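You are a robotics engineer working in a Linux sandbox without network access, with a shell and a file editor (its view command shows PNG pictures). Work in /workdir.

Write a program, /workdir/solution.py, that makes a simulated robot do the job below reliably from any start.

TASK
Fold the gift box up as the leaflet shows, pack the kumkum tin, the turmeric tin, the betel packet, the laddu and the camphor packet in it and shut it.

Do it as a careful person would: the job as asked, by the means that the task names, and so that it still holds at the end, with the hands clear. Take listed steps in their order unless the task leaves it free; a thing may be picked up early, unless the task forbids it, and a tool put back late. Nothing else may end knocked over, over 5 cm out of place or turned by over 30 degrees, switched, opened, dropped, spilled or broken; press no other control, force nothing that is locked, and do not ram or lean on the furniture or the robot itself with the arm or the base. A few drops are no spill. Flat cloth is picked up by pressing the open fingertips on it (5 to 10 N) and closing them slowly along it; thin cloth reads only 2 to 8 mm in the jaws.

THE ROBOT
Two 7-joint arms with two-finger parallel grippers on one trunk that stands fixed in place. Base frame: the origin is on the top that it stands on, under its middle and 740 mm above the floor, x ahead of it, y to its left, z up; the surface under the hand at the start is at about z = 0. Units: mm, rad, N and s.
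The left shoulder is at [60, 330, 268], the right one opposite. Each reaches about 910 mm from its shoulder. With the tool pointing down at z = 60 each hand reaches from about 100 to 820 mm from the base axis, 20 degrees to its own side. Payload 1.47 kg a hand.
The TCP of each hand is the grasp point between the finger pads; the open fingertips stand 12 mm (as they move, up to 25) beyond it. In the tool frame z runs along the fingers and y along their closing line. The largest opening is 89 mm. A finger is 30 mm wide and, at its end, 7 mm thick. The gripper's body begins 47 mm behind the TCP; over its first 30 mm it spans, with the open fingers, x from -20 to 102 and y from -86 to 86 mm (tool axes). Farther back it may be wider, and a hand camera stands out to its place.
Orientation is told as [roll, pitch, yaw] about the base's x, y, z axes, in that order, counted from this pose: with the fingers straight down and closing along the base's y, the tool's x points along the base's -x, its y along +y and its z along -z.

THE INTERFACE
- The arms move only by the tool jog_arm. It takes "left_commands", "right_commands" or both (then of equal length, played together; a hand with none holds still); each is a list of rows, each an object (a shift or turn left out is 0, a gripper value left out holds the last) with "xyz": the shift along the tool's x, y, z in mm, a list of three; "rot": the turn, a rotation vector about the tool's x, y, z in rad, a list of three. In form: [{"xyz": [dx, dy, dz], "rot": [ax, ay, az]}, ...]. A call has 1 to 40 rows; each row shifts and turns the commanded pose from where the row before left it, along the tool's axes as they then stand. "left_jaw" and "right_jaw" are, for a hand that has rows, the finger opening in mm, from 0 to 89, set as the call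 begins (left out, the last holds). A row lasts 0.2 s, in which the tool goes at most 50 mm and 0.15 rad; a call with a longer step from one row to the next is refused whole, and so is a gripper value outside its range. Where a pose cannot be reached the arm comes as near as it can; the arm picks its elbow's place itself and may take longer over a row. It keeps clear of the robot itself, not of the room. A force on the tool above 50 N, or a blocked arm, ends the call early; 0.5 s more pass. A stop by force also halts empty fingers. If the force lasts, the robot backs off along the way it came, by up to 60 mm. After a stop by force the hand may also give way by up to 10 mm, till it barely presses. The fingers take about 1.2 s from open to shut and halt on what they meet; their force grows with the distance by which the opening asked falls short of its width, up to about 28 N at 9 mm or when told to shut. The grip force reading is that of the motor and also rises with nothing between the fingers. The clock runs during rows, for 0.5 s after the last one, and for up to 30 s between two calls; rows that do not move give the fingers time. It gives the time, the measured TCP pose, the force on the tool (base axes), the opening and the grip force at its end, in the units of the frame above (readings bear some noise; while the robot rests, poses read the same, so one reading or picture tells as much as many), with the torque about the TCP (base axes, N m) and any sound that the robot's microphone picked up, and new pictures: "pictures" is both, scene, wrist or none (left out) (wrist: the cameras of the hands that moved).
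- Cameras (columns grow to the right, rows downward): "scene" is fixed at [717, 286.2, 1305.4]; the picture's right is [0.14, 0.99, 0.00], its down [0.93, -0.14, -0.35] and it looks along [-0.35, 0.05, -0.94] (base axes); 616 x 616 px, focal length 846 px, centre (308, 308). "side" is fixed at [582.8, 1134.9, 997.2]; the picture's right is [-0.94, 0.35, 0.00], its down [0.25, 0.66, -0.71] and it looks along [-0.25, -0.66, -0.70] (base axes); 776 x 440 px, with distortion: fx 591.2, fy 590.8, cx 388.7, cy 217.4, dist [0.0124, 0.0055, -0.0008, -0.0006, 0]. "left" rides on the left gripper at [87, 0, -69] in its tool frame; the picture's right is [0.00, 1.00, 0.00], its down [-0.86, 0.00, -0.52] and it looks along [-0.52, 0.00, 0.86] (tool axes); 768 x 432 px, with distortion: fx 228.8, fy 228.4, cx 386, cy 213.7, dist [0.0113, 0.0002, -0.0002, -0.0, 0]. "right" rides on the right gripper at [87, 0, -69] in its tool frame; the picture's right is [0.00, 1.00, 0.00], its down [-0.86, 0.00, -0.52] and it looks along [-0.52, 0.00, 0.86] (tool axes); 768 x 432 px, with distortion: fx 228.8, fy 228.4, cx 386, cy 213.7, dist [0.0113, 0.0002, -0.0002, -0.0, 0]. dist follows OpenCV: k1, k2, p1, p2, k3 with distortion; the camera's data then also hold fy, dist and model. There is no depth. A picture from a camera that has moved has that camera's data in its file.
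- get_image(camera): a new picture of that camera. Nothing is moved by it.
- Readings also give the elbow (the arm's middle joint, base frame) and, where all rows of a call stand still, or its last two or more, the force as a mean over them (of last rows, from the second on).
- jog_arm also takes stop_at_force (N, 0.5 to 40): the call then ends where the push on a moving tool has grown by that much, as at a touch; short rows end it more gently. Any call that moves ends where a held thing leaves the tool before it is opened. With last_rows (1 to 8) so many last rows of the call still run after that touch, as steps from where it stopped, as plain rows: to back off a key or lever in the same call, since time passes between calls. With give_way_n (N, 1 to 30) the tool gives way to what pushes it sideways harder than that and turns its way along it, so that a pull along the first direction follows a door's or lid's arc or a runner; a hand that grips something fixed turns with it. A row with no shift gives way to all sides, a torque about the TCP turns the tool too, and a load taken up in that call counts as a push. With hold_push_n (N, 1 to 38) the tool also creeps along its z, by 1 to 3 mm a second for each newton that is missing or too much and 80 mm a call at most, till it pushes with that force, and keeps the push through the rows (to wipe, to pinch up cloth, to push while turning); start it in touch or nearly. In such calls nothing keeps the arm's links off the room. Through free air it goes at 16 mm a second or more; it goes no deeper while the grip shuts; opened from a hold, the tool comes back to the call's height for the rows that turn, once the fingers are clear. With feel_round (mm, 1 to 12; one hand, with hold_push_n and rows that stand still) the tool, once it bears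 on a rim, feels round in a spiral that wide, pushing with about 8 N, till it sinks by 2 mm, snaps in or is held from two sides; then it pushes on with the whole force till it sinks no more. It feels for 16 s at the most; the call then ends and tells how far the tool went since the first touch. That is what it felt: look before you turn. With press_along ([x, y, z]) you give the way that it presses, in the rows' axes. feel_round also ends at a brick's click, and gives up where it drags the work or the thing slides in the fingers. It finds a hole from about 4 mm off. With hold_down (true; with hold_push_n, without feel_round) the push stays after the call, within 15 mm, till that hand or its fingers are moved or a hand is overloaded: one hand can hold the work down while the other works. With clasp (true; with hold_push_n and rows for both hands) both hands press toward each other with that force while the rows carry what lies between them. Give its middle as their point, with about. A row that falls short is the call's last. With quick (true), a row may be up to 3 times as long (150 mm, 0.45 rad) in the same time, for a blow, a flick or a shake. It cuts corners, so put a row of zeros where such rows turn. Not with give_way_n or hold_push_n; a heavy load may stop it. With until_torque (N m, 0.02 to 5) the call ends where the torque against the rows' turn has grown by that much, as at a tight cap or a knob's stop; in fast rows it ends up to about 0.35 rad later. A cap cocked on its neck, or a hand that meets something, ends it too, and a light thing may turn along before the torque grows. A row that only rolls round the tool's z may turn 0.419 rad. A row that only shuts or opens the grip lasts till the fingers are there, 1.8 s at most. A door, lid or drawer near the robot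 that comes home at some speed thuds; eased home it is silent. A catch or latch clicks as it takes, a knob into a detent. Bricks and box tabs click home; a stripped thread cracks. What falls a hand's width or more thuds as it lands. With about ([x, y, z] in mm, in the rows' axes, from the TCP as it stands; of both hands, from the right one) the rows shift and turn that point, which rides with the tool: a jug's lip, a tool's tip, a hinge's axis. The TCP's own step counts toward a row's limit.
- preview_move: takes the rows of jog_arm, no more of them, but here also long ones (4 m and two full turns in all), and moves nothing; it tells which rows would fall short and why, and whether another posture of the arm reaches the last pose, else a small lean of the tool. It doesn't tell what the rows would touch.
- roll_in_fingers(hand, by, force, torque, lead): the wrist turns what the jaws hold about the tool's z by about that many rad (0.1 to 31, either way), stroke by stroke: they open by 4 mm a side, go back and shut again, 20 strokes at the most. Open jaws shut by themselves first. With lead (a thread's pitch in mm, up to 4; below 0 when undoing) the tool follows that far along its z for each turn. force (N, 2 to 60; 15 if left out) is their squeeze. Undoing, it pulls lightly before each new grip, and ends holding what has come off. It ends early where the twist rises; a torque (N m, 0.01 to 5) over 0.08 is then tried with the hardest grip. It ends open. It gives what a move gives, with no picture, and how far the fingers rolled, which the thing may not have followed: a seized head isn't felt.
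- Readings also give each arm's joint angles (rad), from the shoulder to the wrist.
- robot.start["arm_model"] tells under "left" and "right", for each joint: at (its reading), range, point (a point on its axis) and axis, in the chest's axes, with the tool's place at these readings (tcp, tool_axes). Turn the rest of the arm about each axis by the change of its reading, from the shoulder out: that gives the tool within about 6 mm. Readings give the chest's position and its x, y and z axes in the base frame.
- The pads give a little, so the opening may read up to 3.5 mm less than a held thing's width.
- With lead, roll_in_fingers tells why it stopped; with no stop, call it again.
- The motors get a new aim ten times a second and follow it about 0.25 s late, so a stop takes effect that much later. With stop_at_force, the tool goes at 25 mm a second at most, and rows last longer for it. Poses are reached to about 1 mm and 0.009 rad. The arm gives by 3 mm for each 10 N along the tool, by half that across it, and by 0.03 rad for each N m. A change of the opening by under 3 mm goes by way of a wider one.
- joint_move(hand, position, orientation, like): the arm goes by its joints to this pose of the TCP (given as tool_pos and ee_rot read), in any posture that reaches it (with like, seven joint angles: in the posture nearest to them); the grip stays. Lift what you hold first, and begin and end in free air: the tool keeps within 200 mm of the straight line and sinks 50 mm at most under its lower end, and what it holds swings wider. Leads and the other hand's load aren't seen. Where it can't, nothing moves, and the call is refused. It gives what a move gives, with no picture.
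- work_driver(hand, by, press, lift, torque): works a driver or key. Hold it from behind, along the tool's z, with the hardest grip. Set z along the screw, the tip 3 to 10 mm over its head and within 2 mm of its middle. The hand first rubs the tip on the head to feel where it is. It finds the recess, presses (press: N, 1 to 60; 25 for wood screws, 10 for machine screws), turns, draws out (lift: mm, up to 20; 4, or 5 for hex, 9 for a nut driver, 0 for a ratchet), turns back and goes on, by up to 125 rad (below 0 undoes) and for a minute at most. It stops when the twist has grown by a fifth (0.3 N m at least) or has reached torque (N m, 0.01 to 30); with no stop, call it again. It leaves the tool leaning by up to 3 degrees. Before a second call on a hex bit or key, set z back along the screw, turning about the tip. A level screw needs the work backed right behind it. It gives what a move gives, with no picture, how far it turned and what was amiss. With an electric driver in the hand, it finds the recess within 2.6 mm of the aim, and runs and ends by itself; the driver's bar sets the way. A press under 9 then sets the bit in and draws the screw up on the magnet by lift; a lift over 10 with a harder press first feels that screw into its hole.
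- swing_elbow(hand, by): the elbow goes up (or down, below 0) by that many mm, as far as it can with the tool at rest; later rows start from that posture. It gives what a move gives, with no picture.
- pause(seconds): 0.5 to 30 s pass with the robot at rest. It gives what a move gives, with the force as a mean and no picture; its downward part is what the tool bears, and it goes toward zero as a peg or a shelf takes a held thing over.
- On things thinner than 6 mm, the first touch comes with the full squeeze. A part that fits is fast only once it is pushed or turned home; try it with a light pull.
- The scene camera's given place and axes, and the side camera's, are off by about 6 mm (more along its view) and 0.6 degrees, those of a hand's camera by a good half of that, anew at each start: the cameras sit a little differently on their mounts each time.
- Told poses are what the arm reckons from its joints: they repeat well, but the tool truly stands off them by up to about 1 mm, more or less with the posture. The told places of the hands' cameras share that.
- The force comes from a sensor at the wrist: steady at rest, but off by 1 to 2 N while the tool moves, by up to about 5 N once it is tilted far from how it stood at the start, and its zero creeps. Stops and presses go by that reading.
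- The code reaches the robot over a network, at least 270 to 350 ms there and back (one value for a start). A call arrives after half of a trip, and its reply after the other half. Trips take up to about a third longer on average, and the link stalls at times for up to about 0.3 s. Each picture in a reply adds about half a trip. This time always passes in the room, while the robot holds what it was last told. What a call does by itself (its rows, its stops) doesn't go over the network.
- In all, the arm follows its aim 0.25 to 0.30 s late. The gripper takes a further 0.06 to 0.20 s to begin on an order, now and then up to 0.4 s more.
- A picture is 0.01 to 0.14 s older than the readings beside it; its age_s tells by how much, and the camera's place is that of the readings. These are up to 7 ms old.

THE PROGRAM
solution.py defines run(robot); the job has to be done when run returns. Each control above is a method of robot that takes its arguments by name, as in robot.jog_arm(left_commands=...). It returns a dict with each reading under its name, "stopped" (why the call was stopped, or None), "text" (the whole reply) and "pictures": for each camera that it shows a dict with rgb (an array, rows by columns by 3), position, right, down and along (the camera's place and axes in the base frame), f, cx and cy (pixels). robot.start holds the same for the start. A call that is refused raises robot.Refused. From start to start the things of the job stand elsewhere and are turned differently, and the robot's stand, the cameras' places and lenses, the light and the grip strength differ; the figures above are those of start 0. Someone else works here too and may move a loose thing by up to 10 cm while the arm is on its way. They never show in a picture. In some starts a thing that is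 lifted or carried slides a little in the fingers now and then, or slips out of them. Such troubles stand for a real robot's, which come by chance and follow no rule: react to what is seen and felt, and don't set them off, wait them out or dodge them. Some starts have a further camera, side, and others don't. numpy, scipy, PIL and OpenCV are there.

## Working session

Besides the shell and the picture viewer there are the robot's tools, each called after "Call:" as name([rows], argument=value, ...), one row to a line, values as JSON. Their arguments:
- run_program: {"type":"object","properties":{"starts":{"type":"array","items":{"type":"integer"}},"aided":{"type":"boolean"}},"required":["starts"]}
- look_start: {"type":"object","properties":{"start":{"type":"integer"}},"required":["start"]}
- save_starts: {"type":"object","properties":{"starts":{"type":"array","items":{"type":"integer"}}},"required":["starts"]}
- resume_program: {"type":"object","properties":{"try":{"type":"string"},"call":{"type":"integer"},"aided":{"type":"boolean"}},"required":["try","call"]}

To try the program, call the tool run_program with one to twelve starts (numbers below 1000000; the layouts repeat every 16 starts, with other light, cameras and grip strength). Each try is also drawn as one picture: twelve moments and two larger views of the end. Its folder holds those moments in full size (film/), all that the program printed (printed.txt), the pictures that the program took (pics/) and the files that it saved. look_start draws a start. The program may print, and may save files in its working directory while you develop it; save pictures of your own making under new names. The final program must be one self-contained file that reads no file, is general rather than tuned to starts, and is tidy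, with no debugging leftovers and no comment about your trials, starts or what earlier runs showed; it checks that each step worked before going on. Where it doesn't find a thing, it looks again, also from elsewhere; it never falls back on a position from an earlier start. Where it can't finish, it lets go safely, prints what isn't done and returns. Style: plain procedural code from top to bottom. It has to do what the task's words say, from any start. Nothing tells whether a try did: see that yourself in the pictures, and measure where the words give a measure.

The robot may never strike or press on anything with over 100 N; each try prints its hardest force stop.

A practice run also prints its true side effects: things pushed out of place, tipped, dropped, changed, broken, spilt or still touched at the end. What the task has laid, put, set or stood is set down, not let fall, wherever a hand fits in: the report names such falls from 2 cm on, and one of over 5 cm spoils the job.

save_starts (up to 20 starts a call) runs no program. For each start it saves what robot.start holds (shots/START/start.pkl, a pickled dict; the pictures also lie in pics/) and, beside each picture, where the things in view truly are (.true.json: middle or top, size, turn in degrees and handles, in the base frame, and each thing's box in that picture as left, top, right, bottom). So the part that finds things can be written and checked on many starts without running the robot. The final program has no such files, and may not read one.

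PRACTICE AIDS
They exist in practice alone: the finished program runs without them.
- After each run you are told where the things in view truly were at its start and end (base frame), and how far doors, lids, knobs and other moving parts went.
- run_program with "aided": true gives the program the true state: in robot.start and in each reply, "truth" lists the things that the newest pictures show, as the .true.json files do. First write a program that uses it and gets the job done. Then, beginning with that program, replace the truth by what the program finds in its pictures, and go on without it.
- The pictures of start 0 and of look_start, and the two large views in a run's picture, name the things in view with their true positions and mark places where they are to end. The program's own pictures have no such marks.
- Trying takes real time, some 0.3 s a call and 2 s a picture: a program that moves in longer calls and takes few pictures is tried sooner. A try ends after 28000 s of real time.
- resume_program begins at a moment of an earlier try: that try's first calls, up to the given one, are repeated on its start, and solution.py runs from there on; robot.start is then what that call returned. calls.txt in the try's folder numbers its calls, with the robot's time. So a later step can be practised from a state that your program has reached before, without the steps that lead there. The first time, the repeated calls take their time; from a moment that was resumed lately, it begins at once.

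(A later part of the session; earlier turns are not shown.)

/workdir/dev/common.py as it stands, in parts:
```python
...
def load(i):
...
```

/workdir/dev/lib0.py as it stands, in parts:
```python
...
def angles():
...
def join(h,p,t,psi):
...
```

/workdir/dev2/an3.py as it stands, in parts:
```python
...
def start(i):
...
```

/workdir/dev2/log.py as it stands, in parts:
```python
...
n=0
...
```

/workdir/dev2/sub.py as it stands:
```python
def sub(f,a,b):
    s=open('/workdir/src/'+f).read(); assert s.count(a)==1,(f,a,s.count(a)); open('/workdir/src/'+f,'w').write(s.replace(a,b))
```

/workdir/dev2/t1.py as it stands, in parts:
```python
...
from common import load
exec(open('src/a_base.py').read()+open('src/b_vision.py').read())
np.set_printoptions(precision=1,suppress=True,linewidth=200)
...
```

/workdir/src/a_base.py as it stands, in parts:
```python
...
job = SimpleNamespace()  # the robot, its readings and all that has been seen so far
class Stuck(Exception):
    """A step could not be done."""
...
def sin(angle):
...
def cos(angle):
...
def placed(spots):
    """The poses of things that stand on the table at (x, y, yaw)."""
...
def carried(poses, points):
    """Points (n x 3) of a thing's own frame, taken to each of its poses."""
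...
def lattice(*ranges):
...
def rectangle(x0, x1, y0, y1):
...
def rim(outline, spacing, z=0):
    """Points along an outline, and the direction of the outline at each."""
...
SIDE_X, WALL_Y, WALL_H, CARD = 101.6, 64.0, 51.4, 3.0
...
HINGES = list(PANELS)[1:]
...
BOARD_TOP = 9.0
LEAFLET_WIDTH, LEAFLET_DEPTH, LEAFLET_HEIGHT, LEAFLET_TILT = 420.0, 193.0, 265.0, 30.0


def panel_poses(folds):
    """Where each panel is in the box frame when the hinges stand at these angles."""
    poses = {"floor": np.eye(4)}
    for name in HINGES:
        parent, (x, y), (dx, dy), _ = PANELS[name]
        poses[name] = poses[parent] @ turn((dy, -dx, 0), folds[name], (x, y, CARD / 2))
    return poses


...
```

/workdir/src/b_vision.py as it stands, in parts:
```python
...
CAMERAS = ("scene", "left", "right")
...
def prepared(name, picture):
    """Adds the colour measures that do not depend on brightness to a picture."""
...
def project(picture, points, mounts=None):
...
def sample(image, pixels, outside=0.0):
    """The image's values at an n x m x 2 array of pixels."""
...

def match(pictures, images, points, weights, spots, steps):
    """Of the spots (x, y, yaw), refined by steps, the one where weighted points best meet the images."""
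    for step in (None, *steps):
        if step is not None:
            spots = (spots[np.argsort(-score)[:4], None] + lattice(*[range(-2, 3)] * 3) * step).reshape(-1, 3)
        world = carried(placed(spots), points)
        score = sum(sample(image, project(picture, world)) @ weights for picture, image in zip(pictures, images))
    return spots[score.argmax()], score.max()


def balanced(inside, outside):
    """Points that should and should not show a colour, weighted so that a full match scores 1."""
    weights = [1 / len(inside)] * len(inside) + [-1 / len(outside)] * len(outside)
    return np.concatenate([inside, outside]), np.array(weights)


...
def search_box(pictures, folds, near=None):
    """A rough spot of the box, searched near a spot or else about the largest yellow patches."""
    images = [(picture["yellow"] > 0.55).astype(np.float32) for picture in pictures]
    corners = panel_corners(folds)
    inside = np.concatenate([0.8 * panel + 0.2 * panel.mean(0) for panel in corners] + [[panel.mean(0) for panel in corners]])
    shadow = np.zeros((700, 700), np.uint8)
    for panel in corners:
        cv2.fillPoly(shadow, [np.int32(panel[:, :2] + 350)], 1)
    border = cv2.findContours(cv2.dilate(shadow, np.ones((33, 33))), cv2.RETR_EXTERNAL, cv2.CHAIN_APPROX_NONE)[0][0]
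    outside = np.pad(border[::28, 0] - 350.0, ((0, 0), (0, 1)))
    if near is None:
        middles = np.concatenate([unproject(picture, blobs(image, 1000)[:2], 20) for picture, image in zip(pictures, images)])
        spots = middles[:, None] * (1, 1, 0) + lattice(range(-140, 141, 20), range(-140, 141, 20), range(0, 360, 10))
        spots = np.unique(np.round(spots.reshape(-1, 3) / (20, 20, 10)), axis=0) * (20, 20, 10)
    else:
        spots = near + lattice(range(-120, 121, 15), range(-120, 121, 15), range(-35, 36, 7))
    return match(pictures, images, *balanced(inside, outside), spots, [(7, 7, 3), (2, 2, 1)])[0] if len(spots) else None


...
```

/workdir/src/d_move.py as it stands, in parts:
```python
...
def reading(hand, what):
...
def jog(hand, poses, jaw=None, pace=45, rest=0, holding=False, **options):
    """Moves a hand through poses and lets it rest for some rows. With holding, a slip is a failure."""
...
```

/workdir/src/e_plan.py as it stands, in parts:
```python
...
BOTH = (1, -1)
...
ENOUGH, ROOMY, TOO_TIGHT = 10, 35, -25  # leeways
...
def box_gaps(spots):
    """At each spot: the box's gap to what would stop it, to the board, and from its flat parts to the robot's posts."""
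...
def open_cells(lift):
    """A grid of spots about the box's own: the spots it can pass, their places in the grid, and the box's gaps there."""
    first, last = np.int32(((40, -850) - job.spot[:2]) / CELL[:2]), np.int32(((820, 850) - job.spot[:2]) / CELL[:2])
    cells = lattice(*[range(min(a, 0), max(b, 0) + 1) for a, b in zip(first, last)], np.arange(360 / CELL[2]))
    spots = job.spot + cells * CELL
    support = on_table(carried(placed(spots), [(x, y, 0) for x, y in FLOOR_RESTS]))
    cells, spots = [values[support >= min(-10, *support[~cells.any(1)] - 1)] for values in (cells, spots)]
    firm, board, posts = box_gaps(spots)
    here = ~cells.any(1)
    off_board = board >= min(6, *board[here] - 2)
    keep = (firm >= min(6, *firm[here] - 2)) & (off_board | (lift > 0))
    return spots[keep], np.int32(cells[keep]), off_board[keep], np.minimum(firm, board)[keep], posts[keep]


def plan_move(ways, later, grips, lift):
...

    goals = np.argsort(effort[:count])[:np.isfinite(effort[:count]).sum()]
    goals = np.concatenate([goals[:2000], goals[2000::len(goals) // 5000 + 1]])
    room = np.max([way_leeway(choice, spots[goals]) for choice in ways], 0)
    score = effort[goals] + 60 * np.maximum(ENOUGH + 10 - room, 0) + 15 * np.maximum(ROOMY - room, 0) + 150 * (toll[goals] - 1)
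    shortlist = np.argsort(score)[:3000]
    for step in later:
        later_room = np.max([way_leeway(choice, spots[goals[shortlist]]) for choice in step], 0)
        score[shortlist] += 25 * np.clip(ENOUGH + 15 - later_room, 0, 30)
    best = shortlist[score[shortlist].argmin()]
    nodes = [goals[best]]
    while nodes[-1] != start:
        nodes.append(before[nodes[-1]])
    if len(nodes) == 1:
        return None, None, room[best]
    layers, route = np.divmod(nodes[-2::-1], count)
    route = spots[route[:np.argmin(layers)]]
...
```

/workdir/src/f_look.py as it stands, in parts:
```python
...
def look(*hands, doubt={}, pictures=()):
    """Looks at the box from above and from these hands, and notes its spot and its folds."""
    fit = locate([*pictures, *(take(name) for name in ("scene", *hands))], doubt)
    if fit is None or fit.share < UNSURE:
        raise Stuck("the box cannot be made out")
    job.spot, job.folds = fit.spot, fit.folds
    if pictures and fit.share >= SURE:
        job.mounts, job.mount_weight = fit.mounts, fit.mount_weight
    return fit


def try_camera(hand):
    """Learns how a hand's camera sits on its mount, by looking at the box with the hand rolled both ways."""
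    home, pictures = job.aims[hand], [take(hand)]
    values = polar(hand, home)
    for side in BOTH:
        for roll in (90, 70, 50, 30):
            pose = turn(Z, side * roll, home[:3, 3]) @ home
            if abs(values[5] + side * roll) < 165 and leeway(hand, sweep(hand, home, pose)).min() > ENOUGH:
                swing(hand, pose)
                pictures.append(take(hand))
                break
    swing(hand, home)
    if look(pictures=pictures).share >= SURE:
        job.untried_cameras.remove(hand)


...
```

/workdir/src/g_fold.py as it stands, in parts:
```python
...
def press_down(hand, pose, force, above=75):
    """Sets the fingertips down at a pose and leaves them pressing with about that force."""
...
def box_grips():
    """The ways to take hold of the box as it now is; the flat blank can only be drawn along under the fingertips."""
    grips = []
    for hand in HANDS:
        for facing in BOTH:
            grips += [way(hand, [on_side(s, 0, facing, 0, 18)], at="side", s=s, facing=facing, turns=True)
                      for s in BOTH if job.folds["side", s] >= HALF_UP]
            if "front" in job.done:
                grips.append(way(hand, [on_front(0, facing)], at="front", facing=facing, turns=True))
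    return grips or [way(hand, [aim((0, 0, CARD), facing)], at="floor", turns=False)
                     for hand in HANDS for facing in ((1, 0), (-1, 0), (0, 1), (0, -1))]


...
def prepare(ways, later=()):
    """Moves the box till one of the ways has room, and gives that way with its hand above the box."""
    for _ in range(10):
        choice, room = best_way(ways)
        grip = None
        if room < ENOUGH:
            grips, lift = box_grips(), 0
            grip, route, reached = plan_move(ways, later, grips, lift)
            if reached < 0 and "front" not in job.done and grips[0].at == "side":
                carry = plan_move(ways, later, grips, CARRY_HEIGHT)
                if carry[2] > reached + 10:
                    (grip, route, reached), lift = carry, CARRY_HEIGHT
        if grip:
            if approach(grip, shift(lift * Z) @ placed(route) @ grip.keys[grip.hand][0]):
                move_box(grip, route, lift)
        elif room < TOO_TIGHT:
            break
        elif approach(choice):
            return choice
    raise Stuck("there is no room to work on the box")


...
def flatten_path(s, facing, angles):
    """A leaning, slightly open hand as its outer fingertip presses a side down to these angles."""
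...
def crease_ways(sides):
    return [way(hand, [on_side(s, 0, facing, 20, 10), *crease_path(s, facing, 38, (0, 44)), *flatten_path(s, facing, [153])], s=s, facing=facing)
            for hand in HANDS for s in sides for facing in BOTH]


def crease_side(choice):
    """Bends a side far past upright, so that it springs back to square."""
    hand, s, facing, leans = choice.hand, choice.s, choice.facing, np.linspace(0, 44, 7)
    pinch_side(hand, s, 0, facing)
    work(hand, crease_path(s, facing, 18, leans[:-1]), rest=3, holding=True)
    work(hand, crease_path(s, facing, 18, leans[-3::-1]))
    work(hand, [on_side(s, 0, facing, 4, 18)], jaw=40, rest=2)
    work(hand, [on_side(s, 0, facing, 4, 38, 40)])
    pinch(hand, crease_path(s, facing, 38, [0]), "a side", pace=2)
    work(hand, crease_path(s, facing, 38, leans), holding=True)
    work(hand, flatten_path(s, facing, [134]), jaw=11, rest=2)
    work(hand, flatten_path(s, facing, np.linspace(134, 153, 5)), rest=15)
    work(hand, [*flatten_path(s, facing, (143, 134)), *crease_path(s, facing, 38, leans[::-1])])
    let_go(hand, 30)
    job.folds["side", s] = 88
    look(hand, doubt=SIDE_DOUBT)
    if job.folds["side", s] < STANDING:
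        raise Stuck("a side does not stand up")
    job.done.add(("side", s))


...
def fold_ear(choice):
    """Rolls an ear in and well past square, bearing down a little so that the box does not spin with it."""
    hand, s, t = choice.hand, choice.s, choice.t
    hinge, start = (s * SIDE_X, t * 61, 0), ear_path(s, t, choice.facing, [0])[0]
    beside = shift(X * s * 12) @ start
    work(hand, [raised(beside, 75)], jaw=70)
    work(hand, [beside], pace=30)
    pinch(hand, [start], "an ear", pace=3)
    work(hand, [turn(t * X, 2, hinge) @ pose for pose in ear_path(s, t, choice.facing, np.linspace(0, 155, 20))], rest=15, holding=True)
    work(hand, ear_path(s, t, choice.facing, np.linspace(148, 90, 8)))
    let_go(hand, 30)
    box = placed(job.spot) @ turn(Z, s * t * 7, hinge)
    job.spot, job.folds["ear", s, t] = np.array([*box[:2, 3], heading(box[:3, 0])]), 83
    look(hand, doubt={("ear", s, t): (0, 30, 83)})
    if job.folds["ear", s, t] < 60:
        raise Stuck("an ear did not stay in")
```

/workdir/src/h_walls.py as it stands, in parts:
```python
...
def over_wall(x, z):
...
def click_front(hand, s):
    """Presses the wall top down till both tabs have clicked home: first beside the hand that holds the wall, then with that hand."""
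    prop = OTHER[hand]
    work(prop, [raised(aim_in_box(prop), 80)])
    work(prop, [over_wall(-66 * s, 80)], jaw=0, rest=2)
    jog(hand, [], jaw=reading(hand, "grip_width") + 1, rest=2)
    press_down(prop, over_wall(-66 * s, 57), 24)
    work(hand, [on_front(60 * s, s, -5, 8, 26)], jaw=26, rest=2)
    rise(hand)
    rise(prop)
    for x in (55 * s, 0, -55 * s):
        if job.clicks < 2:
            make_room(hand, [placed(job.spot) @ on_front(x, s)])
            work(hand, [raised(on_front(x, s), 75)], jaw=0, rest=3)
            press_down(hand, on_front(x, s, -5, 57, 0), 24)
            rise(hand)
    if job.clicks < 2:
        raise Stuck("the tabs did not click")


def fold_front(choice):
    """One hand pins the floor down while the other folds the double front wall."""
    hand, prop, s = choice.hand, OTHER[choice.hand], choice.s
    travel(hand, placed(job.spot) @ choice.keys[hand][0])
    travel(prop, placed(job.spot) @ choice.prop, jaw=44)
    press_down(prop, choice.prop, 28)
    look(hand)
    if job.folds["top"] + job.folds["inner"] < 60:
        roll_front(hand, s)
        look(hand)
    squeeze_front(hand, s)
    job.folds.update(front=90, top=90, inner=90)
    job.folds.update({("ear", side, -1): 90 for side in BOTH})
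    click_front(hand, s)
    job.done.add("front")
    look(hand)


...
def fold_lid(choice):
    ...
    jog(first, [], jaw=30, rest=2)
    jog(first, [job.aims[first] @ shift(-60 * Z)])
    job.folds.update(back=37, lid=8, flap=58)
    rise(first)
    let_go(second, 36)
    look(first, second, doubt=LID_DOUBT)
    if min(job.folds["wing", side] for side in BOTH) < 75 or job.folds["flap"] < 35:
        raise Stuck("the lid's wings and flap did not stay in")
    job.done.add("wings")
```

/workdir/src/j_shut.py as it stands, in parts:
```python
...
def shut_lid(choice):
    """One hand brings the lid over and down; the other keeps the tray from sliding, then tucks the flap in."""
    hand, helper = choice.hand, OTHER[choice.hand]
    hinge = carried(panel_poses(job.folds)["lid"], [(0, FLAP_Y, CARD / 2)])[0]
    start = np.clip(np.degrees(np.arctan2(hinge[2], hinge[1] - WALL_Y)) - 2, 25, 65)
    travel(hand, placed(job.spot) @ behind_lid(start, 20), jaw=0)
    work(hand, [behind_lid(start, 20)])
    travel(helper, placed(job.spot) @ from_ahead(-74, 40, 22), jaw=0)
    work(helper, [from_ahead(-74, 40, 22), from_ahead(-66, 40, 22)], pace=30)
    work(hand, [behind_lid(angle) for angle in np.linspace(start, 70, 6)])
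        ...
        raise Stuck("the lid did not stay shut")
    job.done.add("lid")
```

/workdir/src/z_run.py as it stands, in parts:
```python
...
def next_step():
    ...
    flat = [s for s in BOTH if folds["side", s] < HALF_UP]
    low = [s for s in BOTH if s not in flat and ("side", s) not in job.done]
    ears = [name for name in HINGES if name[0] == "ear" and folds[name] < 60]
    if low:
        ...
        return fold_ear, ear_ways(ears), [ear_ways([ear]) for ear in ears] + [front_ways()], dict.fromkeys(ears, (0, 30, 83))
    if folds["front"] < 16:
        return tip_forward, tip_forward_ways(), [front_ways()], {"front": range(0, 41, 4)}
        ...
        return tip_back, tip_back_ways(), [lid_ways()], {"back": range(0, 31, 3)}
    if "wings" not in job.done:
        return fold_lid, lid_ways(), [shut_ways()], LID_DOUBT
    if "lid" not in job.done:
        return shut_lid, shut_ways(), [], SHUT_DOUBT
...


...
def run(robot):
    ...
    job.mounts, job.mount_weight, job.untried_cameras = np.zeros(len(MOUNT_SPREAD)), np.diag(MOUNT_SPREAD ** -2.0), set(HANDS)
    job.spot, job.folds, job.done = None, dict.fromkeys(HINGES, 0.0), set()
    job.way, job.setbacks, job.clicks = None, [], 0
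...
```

```bash
cd /workdir; cat > /tmp/e2.py <<'EOF'
exec(open('/workdir/dev2/sub.py').read())
sub('h_walls.py','''    jog(hand, [], jaw=reading(hand, "grip_width") + 1, rest=2)
    press_down(prop, over_wall(-66 * s, 57), 24)
''','''    press_down(prop, over_wall(-66 * s, 57), 26)
    for opening in (4, 7.2):  # as the pinch eases, the inner wall slides down
        jog(hand, [], jaw=opening, rest=3)
''')
sub('g_fold.py','*flatten_path(s, facing, [153])]','*flatten_path(s, facing, [162])]')
sub('g_fold.py','np.linspace(134, 153, 5)), rest=15)','np.linspace(134, 162, 6)), rest=15)')
sub('g_fold.py','(143, 134)), *crease','(148, 134)), *crease')
sub('e_plan.py','''    firm, board, posts = box_gaps(spots)
    here =''','''    firm, board, posts = box_gaps(spots)
    firm = np.minimum(firm, posts) if lift else firm
    here =''')
sub('e_plan.py','np.clip(ENOUGH + 15 - later_room, 0, 30)','np.clip(ENOUGH + 15 - later_room, 0, 85)')
# settled hinges replace the set of steps done
sub('f_look.py','job.spot, job.folds = fit.spot, fit.folds','job.spot, job.folds = fit.spot, {**fit.folds, **job.settled}')
sub('g_fold.py','            if "front" in job.done:','            if "front" in job.settled:')
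sub('g_fold.py','"front" not in job.done and','"front" not in job.settled and')
sub('g_fold.py','    job.done.add(("side", s))','    settle({("side", s): 88})')
sub('g_fold.py','''        raise Stuck("an ear did not stay in")
''','''        raise Stuck("an ear did not stay in")
    settle({("ear", s, t): 85})
''')
sub('f_look.py','''def try_camera(hand):''','''def settle(folds):
    """Notes hinges as finished; from now on they are taken to stand at these angles."""
    job.settled.update(folds)
    job.folds.update(folds)


def try_camera(hand):''')
sub('h_walls.py','''    job.folds.update(front=90, top=90, inner=90)
    job.folds.update({("ear", side, -1): 90 for side in BOTH})
    click_front(hand, s)
    job.done.add("front")
''','''    job.folds.update(front=90, top=72, inner=107)
    click_front(hand, s)
    settle({"front": 90, "top": 72, "inner": 107, ("ear", 1, -1): 90, ("ear", -1, -1): 90})
''')
sub('h_walls.py','''    job.done.add("wings")''','''    settle({("wing", side): 93 for side in BOTH})''')
sub('j_shut.py','''    job.done.add("lid")''','''    settle({"back": 90, "lid": 90, "flap": 90})''')
sub('z_run.py','("side", s) not in job.done','("side", s) not in job.settled')
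sub('z_run.py','name[0] == "ear" and folds[name] < 60','name[0] == "ear" and name not in job.settled')
sub('z_run.py','''    if folds["front"] < 16:''','''    if folds["front"] < 16:''')
sub('z_run.py','"front" not in job.done','"front" not in job.settled')
sub('z_run.py','"wings" not in job.done','("wing", 1) not in job.settled')
sub('z_run.py','"lid" not in job.done','"lid" not in job.settled')
sub('z_run.py','job.spot, job.folds, job.done = None, dict.fromkeys(HINGES, 0.0), set()','job.spot, job.folds, job.settled = None, dict.fromkeys(HINGES, 0.0), {}')
EOF
python3 /tmp/e2.py; grep -n "job.done" src/*.py
python3 dev2/log.py 094_start9 70 86
ls shots/0 shots/0/pics; python3 - <<'EOF'
import json,pickle,cv2,numpy as np
rows=[]
for grp in ((0,1,2,3,4,5,6,7),(8,9,10,11,12,13,14,15),(16,17,18,19,20,21,22,23)):
    r=[]
    for i in grp:
        im=cv2.imread(f'/workdir/shots/{i}/pics/000_scene.png'); t=json.load(open(f'/workdir/shots/{i}/pics/000_scene.true.json'))
        t=t['things'] if isinstance(t,dict) else t
        b=[x for x in t if 'board' in x['name']]
        if not b or 'box' not in b[0]: r.append(np.zeros((200,200,3),np.uint8)); continue
        l,tp,rr,bt=b[0]['box']; cx,cy=(l+rr)//2,(tp+bt)//2
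        im=np.pad(im,((100,100),(100,100),(0,0))); r.append(im[int(cy):int(cy)+200,int(cx):int(cx)+200])
    rows.append(np.hstack(r))
cv2.imwrite('/tmp/o.png',np.vstack(rows))
EOF
```

```text
 70 145s l do_steps/crease_side tip [91 -0 14] F [-0 1 0] w 2 g 24.3
 71 147s l do_steps/crease_side tip [101 -0 18] F [-0 0 0] w 2 g 25.0
 72 148s l do_steps/crease_side tip [104 0 18] F [-0 0 -0] w 40 g 0.0
 73 150s l do_steps/crease_side tip [105 0 38] F [0 0 -0] w 40 g 0.0
 74 152s l crease_side/pinch tip [100 -0 40] F [-0 1 4] w 3 g 24.8
 75 154s l do_steps/crease_side tip [75 0 29] F [-0 1 3] w 2 g 24.5
 76 156s l do_steps/crease_side tip [71 0 27] F [1 0 1] w 11 g 1.2
 77 161s l do_steps/crease_side tip [63 -0 20] F [2 2 9] w 12 g 3.4
 78 163s l do_steps/crease_side tip [101 -0 38] F [-0 0 0] w 10 g 0.0
 79 165s l crease_side/let_go tip [101 0 38] F [-0 0 -0] w 30 g 0.0
LOOK 82 [s, l] [256.2 -16.4 69.6] err [1.6 0.4 -0.4] share 0.93 hits 211 cpu 0.5 s+=88/83 e++=0/-4 e+-=-0/-4
STATE 82 167s lift_side
LOOK 86 [s, l] [255.9 -16.7 69.2] err [1.2 0.5 -0.8] share 0.93 hits 141 cpu 0.3 s+=89/83 e++=0/-4 e+-=-0/-4
WAY 86 room 12 {hand: left, dislike: 0.0, s: -1, y: 0, facing: -1}
shots/0:
pics
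start.pkl

shots/0/pics:
000_left.json
000_left.png
000_left.true.json
000_right.json
000_right.png
000_right.true.json
000_scene.json
000_scene.png
000_scene.true.json
000_side.json
000_side.png
000_side.true.json
```

View /tmp/o.png

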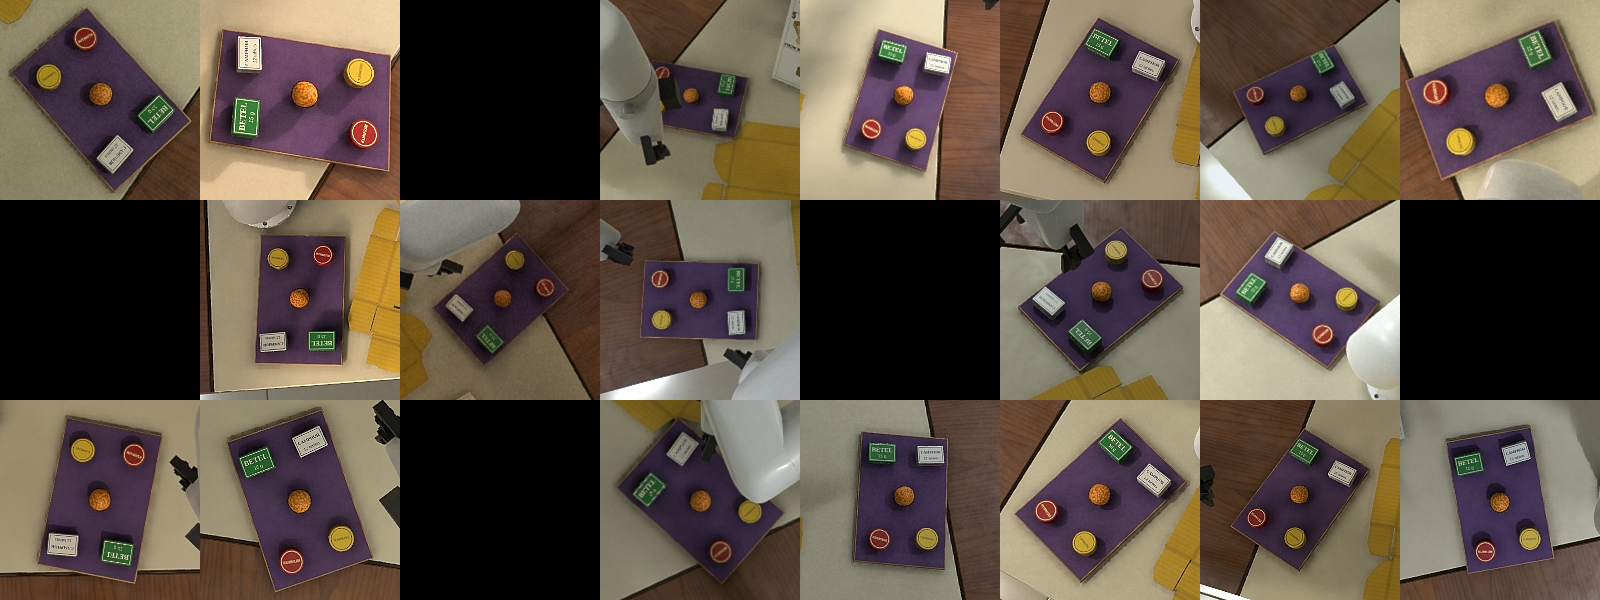

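```bash
cd /workdir; cat > /tmp/c1.py <<'EOF'
exec(open('/workdir/dev2/vis.py').read())
import json
job.mounts=np.zeros(18)
S={}; sizes={}
for i in range(32):
    st=pickle.load(open(f'/workdir/shots/{i}/start.pkl','rb'))
    for cam in CAMERAS:
        t=json.load(open(f'/workdir/shots/{i}/pics/000_{cam}.true.json')); t=t['things'] if isinstance(t,dict) else t
        T={x['name']:x for x in t}; p=prepared(cam,st['pictures'][cam])
        if 'purple felt board' not in T: continue
        b=T['purple felt board']; B=placed([*b['centre'][:2],b['yaw']])
        def col(pts):
            px=project(p,pts)[None]
            v=np.stack([sample(p[k],px,np.nan)[0] for k in ('red','green','light')],1); v[:,2]=np.log(v[:,2]); return v[np.isfinite(v).all(1)]
        ring=col(carried(B,rim(rectangle(-100,100,-140,140),10)[0])); grey=ring[(ring[:,0]<0.2)&(ring[:,1]<0.6)&(ring[:,2]>4)]
        brown=ring[(ring[:,0]>0.25)&(ring[:,1]<0.6)&(ring[:,1]>0.1)]
        bo=col(carried(B,rim(rectangle(-72,72,-40,40),10,9)[0]))
        if len(grey)<10 or len(bo)<10: continue
        g=np.median(grey,0); S.setdefault('grey',[]).append(g); S.setdefault('board',[]).append(np.median(bo,0)-(0,0,g[2]))
        if len(brown)>8: S.setdefault('brown',[]).append(np.median(brown,0)-(0,0,g[2]))
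        for n in ('kumkum tin','turmeric tin','betel packet','laddu','camphor packet'):
            if n not in T: continue
            x=T[n]; sizes.setdefault(n,set()).add(tuple(np.round(x['size'])))
            v=col(carried(placed([*x['centre'][:2],x['yaw']]),lattice(range(-10,11,2),range(-10,11,2),[x['centre'][2]+8])))
            if len(v)>100:
                m=np.median(v,0); S.setdefault(n,[]).append(m-(0,0,g[2]))
                if n[0]=='c': S.setdefault('cam-grey',[]).append(m-g)
np.set_printoptions(precision=2)
for k,v in S.items(): print(k,len(v),*np.percentile(v,[3,50,97],axis=0).T)
print(sizes)
EOF
python3 /tmp/c1.py
```

```text
grey 68 [0.   0.06 0.14] [0.11 0.2  0.27] [4.79 5.04 5.39]
board 68 [0.22 0.28 0.37] [-0.45 -0.37 -0.29] [-0.82 -0.66 -0.52]
brown 54 [0.27 0.36 0.44] [0.18 0.31 0.43] [-0.6  -0.5  -0.31]
kumkum tin 65 [0.26 0.63 1.09] [-0.13  0.18  0.29] [-0.63 -0.16  0.02]
turmeric tin 63 [0.09 0.18 0.25] [0.32 0.98 1.21] [-0.46  0.11  0.25]
betel packet 67 [-0.52 -0.42 -0.05] [0.16 0.45 0.57] [-0.6  -0.3  -0.07]
laddu 64 [0.37 0.47 0.55] [-0.02  0.93  1.14] [-0.65 -0.02  0.16]
camphor packet 63 [-0.04  0.02  0.12] [-0.06  0.08  0.15] [-0.39  0.1   0.25]
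cam-grey 63 [-0.09 -0.04  0.05] [-0.25 -0.12 -0.09] [-0.39  0.1   0.25]
{'kumkum tin': {(np.float64(37.0), np.float64(37.0), np.float64(20.0))}, 'turmeric tin': {(np.float64(37.0), np.float64(37.0), np.float64(20.0))}, 'betel packet': {(np.float64(48.0), np.float64(34.0), np.float64(20.0))}, 'laddu': {(np.float64(37.0), np.float64(36.0), np.float64(30.0))}, 'camphor packet': {(np.float64(46.0), np.float64(32.0), np.float64(20.0))}}
```

```bash
cd /workdir; cat > /tmp/e3.py <<'EOF'
exec(open('/workdir/dev2/sub.py').read())
sub('a_base.py','''LEAFLET_WIDTH, LEAFLET_DEPTH, LEAFLET_HEIGHT, LEAFLET_TILT = 420.0, 193.0, 265.0, 30.0
''','''LEAFLET_WIDTH, LEAFLET_DEPTH, LEAFLET_HEIGHT, LEAFLET_TILT = 420.0, 193.0, 265.0, 30.0

# The gifts in the order of packing: size, grip force (N), and the x and the front edge of the place in the box.
GIFTS = {
    "kumkum tin": ((37, 37, 20), 14, (-54, 9)),
    "turmeric tin": ((37, 37, 20), 14, (54, 9)),
    "betel packet": ((48, 34, 20), 12, (-36, -41)),
    "laddu": ((37, 37, 30), 4, (0, 9)),
    "camphor packet": ((46, 32, 20), 12, (36, -41)),
}
''')
sub('b_vision.py','''def match(pictures, images, points, weights, spots, steps):
    """Of the spots (x, y, yaw), refined by steps, the one where weighted points best meet the images."""
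    for step in (None, *steps):
        if step is not None:
            spots = (spots[np.argsort(-score)[:4], None] + lattice(*[range(-2, 3)] * 3) * step).reshape(-1, 3)
        world = carried(placed(spots), points)
        score = sum(sample(image, project(picture, world)) @ weights for picture, image in zip(pictures, images))
    return spots[score.argmax()], score.max()


def balanced(inside, outside):
    """Points that should and should not show a colour, weighted so that a full match scores 1."""
    weights = [1 / len(inside)] * len(inside) + [-1 / len(outside)] * len(outside)
    return np.concatenate([inside, outside]), np.array(weights)
''','''def best_spot(merit, spots, steps):
    """The spot (x, y, yaw) of the highest merit, searched among spots and then about the best in finer steps."""
    for step in steps:
        spots = (spots[np.argsort(-merit(spots))[:4], None] + lattice(*[range(-2, 3)] * 3) * step).reshape(-1, 3)
    merits = merit(spots)
    return spots[merits.argmax()], merits.max()


def match(pictures, images, inside, outside, spots, steps):
    """The spot where the images are set at a thing's inside points and clear at its outside points; each scores up to 1."""
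    def merit(spots):
        return sum(sign * sample(image, project(picture, carried(placed(spots), points))).mean(1)
                   for picture, image in zip(pictures, images) for sign, points in ((1, inside), (-1, outside)))

    return best_spot(merit, spots, steps)
''')
s=open('/workdir/src/b_vision.py').read().replace('*balanced(inside, outside)','inside, outside')
s=s.rstrip('\n')+'''


# ---------------------------------------------------------------- finding the gifts

def tint(picture, gift):
    """How much each pixel has of a gift's colour."""
    def ramp(measure, none, full):
        return np.clip((picture[measure] - none) / (full - none), 0, 1)

    return ramp("light", 15, 30) * {
        "kumkum tin": lambda: ramp("red", 0.44, 0.62) * ramp("green", 0.7, 0.45),
        "turmeric tin": lambda: ramp("green", 0.45, 0.75) * ramp("red", 0.4, 0.28) * ramp("red", -0.15, 0),
        "betel packet": lambda: ramp("red", -0.03, -0.22) * ramp("green", 0.05, 0.2),
        "laddu": lambda: ramp("red", 0.26, 0.38) * ramp("green", 0.45, 0.7),
        "camphor packet": lambda: ramp("green", 0.32, 0.04) * ramp("green", -0.25, -0.1) * ramp("red", 0.24, 0.14)
        * ramp("red", -0.24, -0.14) * ramp("light", 40, 70),
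    }[gift]()


def gift_outline(gift, margin=0):
    """Points round a gift's foot, so far outside it."""
    length, width, _ = np.array(GIFTS[gift][0]) / 2 + margin
    if "packet" in gift:
        return np.array([(length * x, width * y, 0) for x, y, _ in rim(rectangle(-1, 1, -1, 1), 0.5)[0]])
    return np.array([(length * cos(angle), width * sin(angle), 0) for angle in np.arange(0, 360, 22.5)])


def within(frame, points, half_width, half_depth):
    return (np.abs(carried(np.linalg.inv(frame), points * (1, 1, 0))[:, :2]) < (half_width, half_depth)).all(1)


def gift_poses(spots):
    """The poses of gifts at these spots, their feet on the board, on the box's floor or on the table."""
    poses = placed(spots)
    poses[:, 2, 3] = np.select([within(job.board, spots, 80, 120), within(placed(job.spot), spots, SIDE_X, WALL_Y)], [BOARD_TOP, CARD])
    return poses


def find_gift(pictures, gift, near, reach):
    """The spot within reach of a point where the pictures best show the gift's silhouette in its colour, and the score."""
    images, height = [tint(picture, gift) for picture in pictures], GIFTS[gift][0][2]
    levels = (0.4 * height, 0.6 * height) if gift == "laddu" else (0, height)

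    def merit(spots):
        poses = gift_poses(spots)
        return sum(weight * np.minimum(*[sample(image, project(picture, carried(poses, gift_outline(gift, margin) + z * Z))) for z in levels]).mean(1)
                   for picture, image in zip(pictures, images) for margin, weight in ((-9, 0.4), (-3, 0.6), (3, -0.6), (8, -0.4)))

    around = np.arange(-reach, reach + 1, 7)
    spots = lattice(around + near[0], around + near[1], range(0, 180, 30 if "packet" in gift else 180))
    tops = gift_poses(spots)[:, None, :3, 3] + Z * levels[1]
    likely = sum(sample(cv2.blur(image, (5, 5)), project(picture, tops))[:, 0] for picture, image in zip(pictures, images)) > 0.25
    return best_spot(merit, spots[likely], [(2.5, 2.5, 7), (0.8, 0.8, 2)]) if likely.any() else (None, 0)


'''
open('/workdir/src/b_vision.py','w').write(s)
EOF
python3 /tmp/e3.py
cat > /tmp/c2.py <<'EOF'
exec(open('/workdir/dev2/vis.py').read())
import json
job.mounts=np.zeros(18); R={}
for i in range(32):
    st=pickle.load(open(f'/workdir/shots/{i}/start.pkl','rb')); T={}; vis={}
    for cam in CAMERAS:
        t=json.load(open(f'/workdir/shots/{i}/pics/000_{cam}.true.json')); t=t['things'] if isinstance(t,dict) else t
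        T.update({x['name']:x for x in t}); vis[cam]={x['name'] for x in t}
    if 'purple felt board' not in T: continue
    b=T['purple felt board']; job.board=placed([*b['centre'][:2],b['yaw']]); job.spot=np.array([5000,0,0.])
    P=[prepared(c,st['pictures'][c]) for c in CAMERAS]; out=[]
    t0=time.time()
    for g in GIFTS:
        sp,sc=find_gift(P,g,job.board[:2,3],230); n=''.join(c[0] for c in CAMERAS if g in vis[c])
        if g not in T or sp is None: out.append('%s -%.2f'%(n,sc)); continue
        e=np.linalg.norm(sp[:2]-T[g]['centre'][:2]); ey=(sp[2]-T[g]['yaw']+90)%180-90
        out.append('%3s %.2f e%3.0f%s'%(n,sc,e,' y%3.0f'%ey if 'packet' in g else ''))
    print(i,' | '.join(out),'t%.1f'%(time.time()-t0))
EOF
python3 /tmp/c2.py
```

```text
0 slr 0.93 e  6 | slr 1.11 e 18 | slr 1.18 e  3 y-21 | slr 1.21 e  1 | slr 0.81 e  8 y-11 t0.8
1 slr 1.21 e  3 | slr 1.16 e304 | slr 1.82 e  2 y -2 | slr 1.68 e  2 | slr 1.33 e  3 y  3 t0.7
3 slr 1.12 e  6 | slr 1.67 e  3 | slr 2.34 e  7 y  1 | slr 2.11 e  7 | slr 1.62 e 10 y  2 t1.1
4 slr 0.91 e  4 | slr 1.12 e  4 | slr 1.16 e  3 y  0 | slr 1.04 e  3 | slr 1.09 e 16 y  1 t0.9
5 slr 0.84 e  9 | slr 0.97 e 11 | slr 1.51 e  5 y  5 | slr 1.36 e  8 | slr 1.34 e  8 y  4 t1.0
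6 slr 0.72 e  2 | slr 1.42 e  4 | slr 2.30 e  2 y -1 | slr 1.79 e  3 | slr 1.95 e  1 y  0 t0.9
7 slr 1.21 e  6 | slr 1.21 e  9 | slr 2.19 e  4 y  0 | slr 1.47 e  3 | slr 0.81 e  7 y  0 t1.0
9 slr 0.75 e  7 | slr 1.01 e197 | slr 2.22 e  3 y  2 | slr 1.63 e  3 | slr 1.49 e  5 y -3 t0.8
10 slr 1.65 e  2 | slr 2.15 e  1 | slr 2.22 e  2 y  2 | slr 1.90 e  2 | slr 1.21 e  2 y -4 t0.9
11 slr 1.15 e  2 | slr 1.73 e  3 | slr 2.06 e  1 y -1 | slr 1.62 e  3 | slr 1.73 e  3 y  6 t1.4
13 slr 0.67 e  7 | slr 0.80 e  5 | slr 1.43 e  9 y -3 | slr 1.11 e  5 | slr 1.02 e  9 y 88 t1.3
14 slr 0.82 e  6 | slr 1.71 e  6 | slr 1.74 e  6 y -1 | slr 1.37 e  6 | slr 1.52 e 10 y -3 t1.1
16 slr 1.21 e  4 | slr 1.46 e  7 | slr 1.93 e  6 y  4 | slr 1.97 e  2 | slr 1.39 e  7 y  3 t1.1
17 slr 1.11 e  4 | slr 1.76 e  4 | slr 1.74 e  3 y  0 | slr 1.76 e  5 | slr 1.54 e  4 y  2 t1.1
19 slr 1.15 e  4 | slr 1.88 e  6 | slr 2.11 e  3 y  1 | slr 1.80 e  2 | slr 1.53 e  4 y  4 t1.1
20 slr 0.79 e  8 | slr 1.06 e  5 | slr 1.38 e  5 y  5 | slr 1.06 e  7 | slr 1.31 e  4 y  3 t1.1
21 slr 0.89 e 14 | slr 1.23 e 17 | slr 1.39 e  3 y -1 | slr 1.03 e 13 | slr 1.06 e 15 y  6 t1.3
22 slr 1.01 e  2 | slr 1.25 e  3 | slr 2.01 e  4 y  2 | slr 1.62 e  3 | slr 1.43 e  5 y  4 t1.2
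23 slr 1.05 e  8 | slr 1.58 e  7 | slr 2.44 e  6 y  3 | slr 1.49 e  6 | slr 1.80 e  5 y -1 t1.2
24 slr 1.19 e  4 | slr 1.66 e  1 | slr 1.31 e  1 y -1 | slr 1.72 e  3 | slr 1.35 e  5 y  7 t1.3
25 slr 0.51 e 20 | slr 1.18 e187 | slr 1.84 e  2 y  2 | slr 0.68 e 18 | slr 1.44 e  1 y  2 t1.0
26 slr 1.16 e  7 | slr 1.65 e  3 | slr 1.95 e  4 y -2 | slr 1.62 e  2 | slr 1.47 e  9 y -1 t1.2
27 slr 1.32 e  3 | slr 1.68 e  3 | slr 2.01 e  3 y  1 | slr 1.80 e  4 | slr 1.59 e  4 y  0 t1.0
29 slr 1.49 e  4 | slr 1.78 e  1 | slr 2.19 e  2 y -5 | slr 1.93 e  2 | slr 1.26 e  1 y -2 t0.9
30 slr 1.18 e  6 | slr 1.62 e  5 | slr 1.76 e  4 y -1 | slr 1.40 e  5 | slr 1.65 e  4 y  2 t1.1
```

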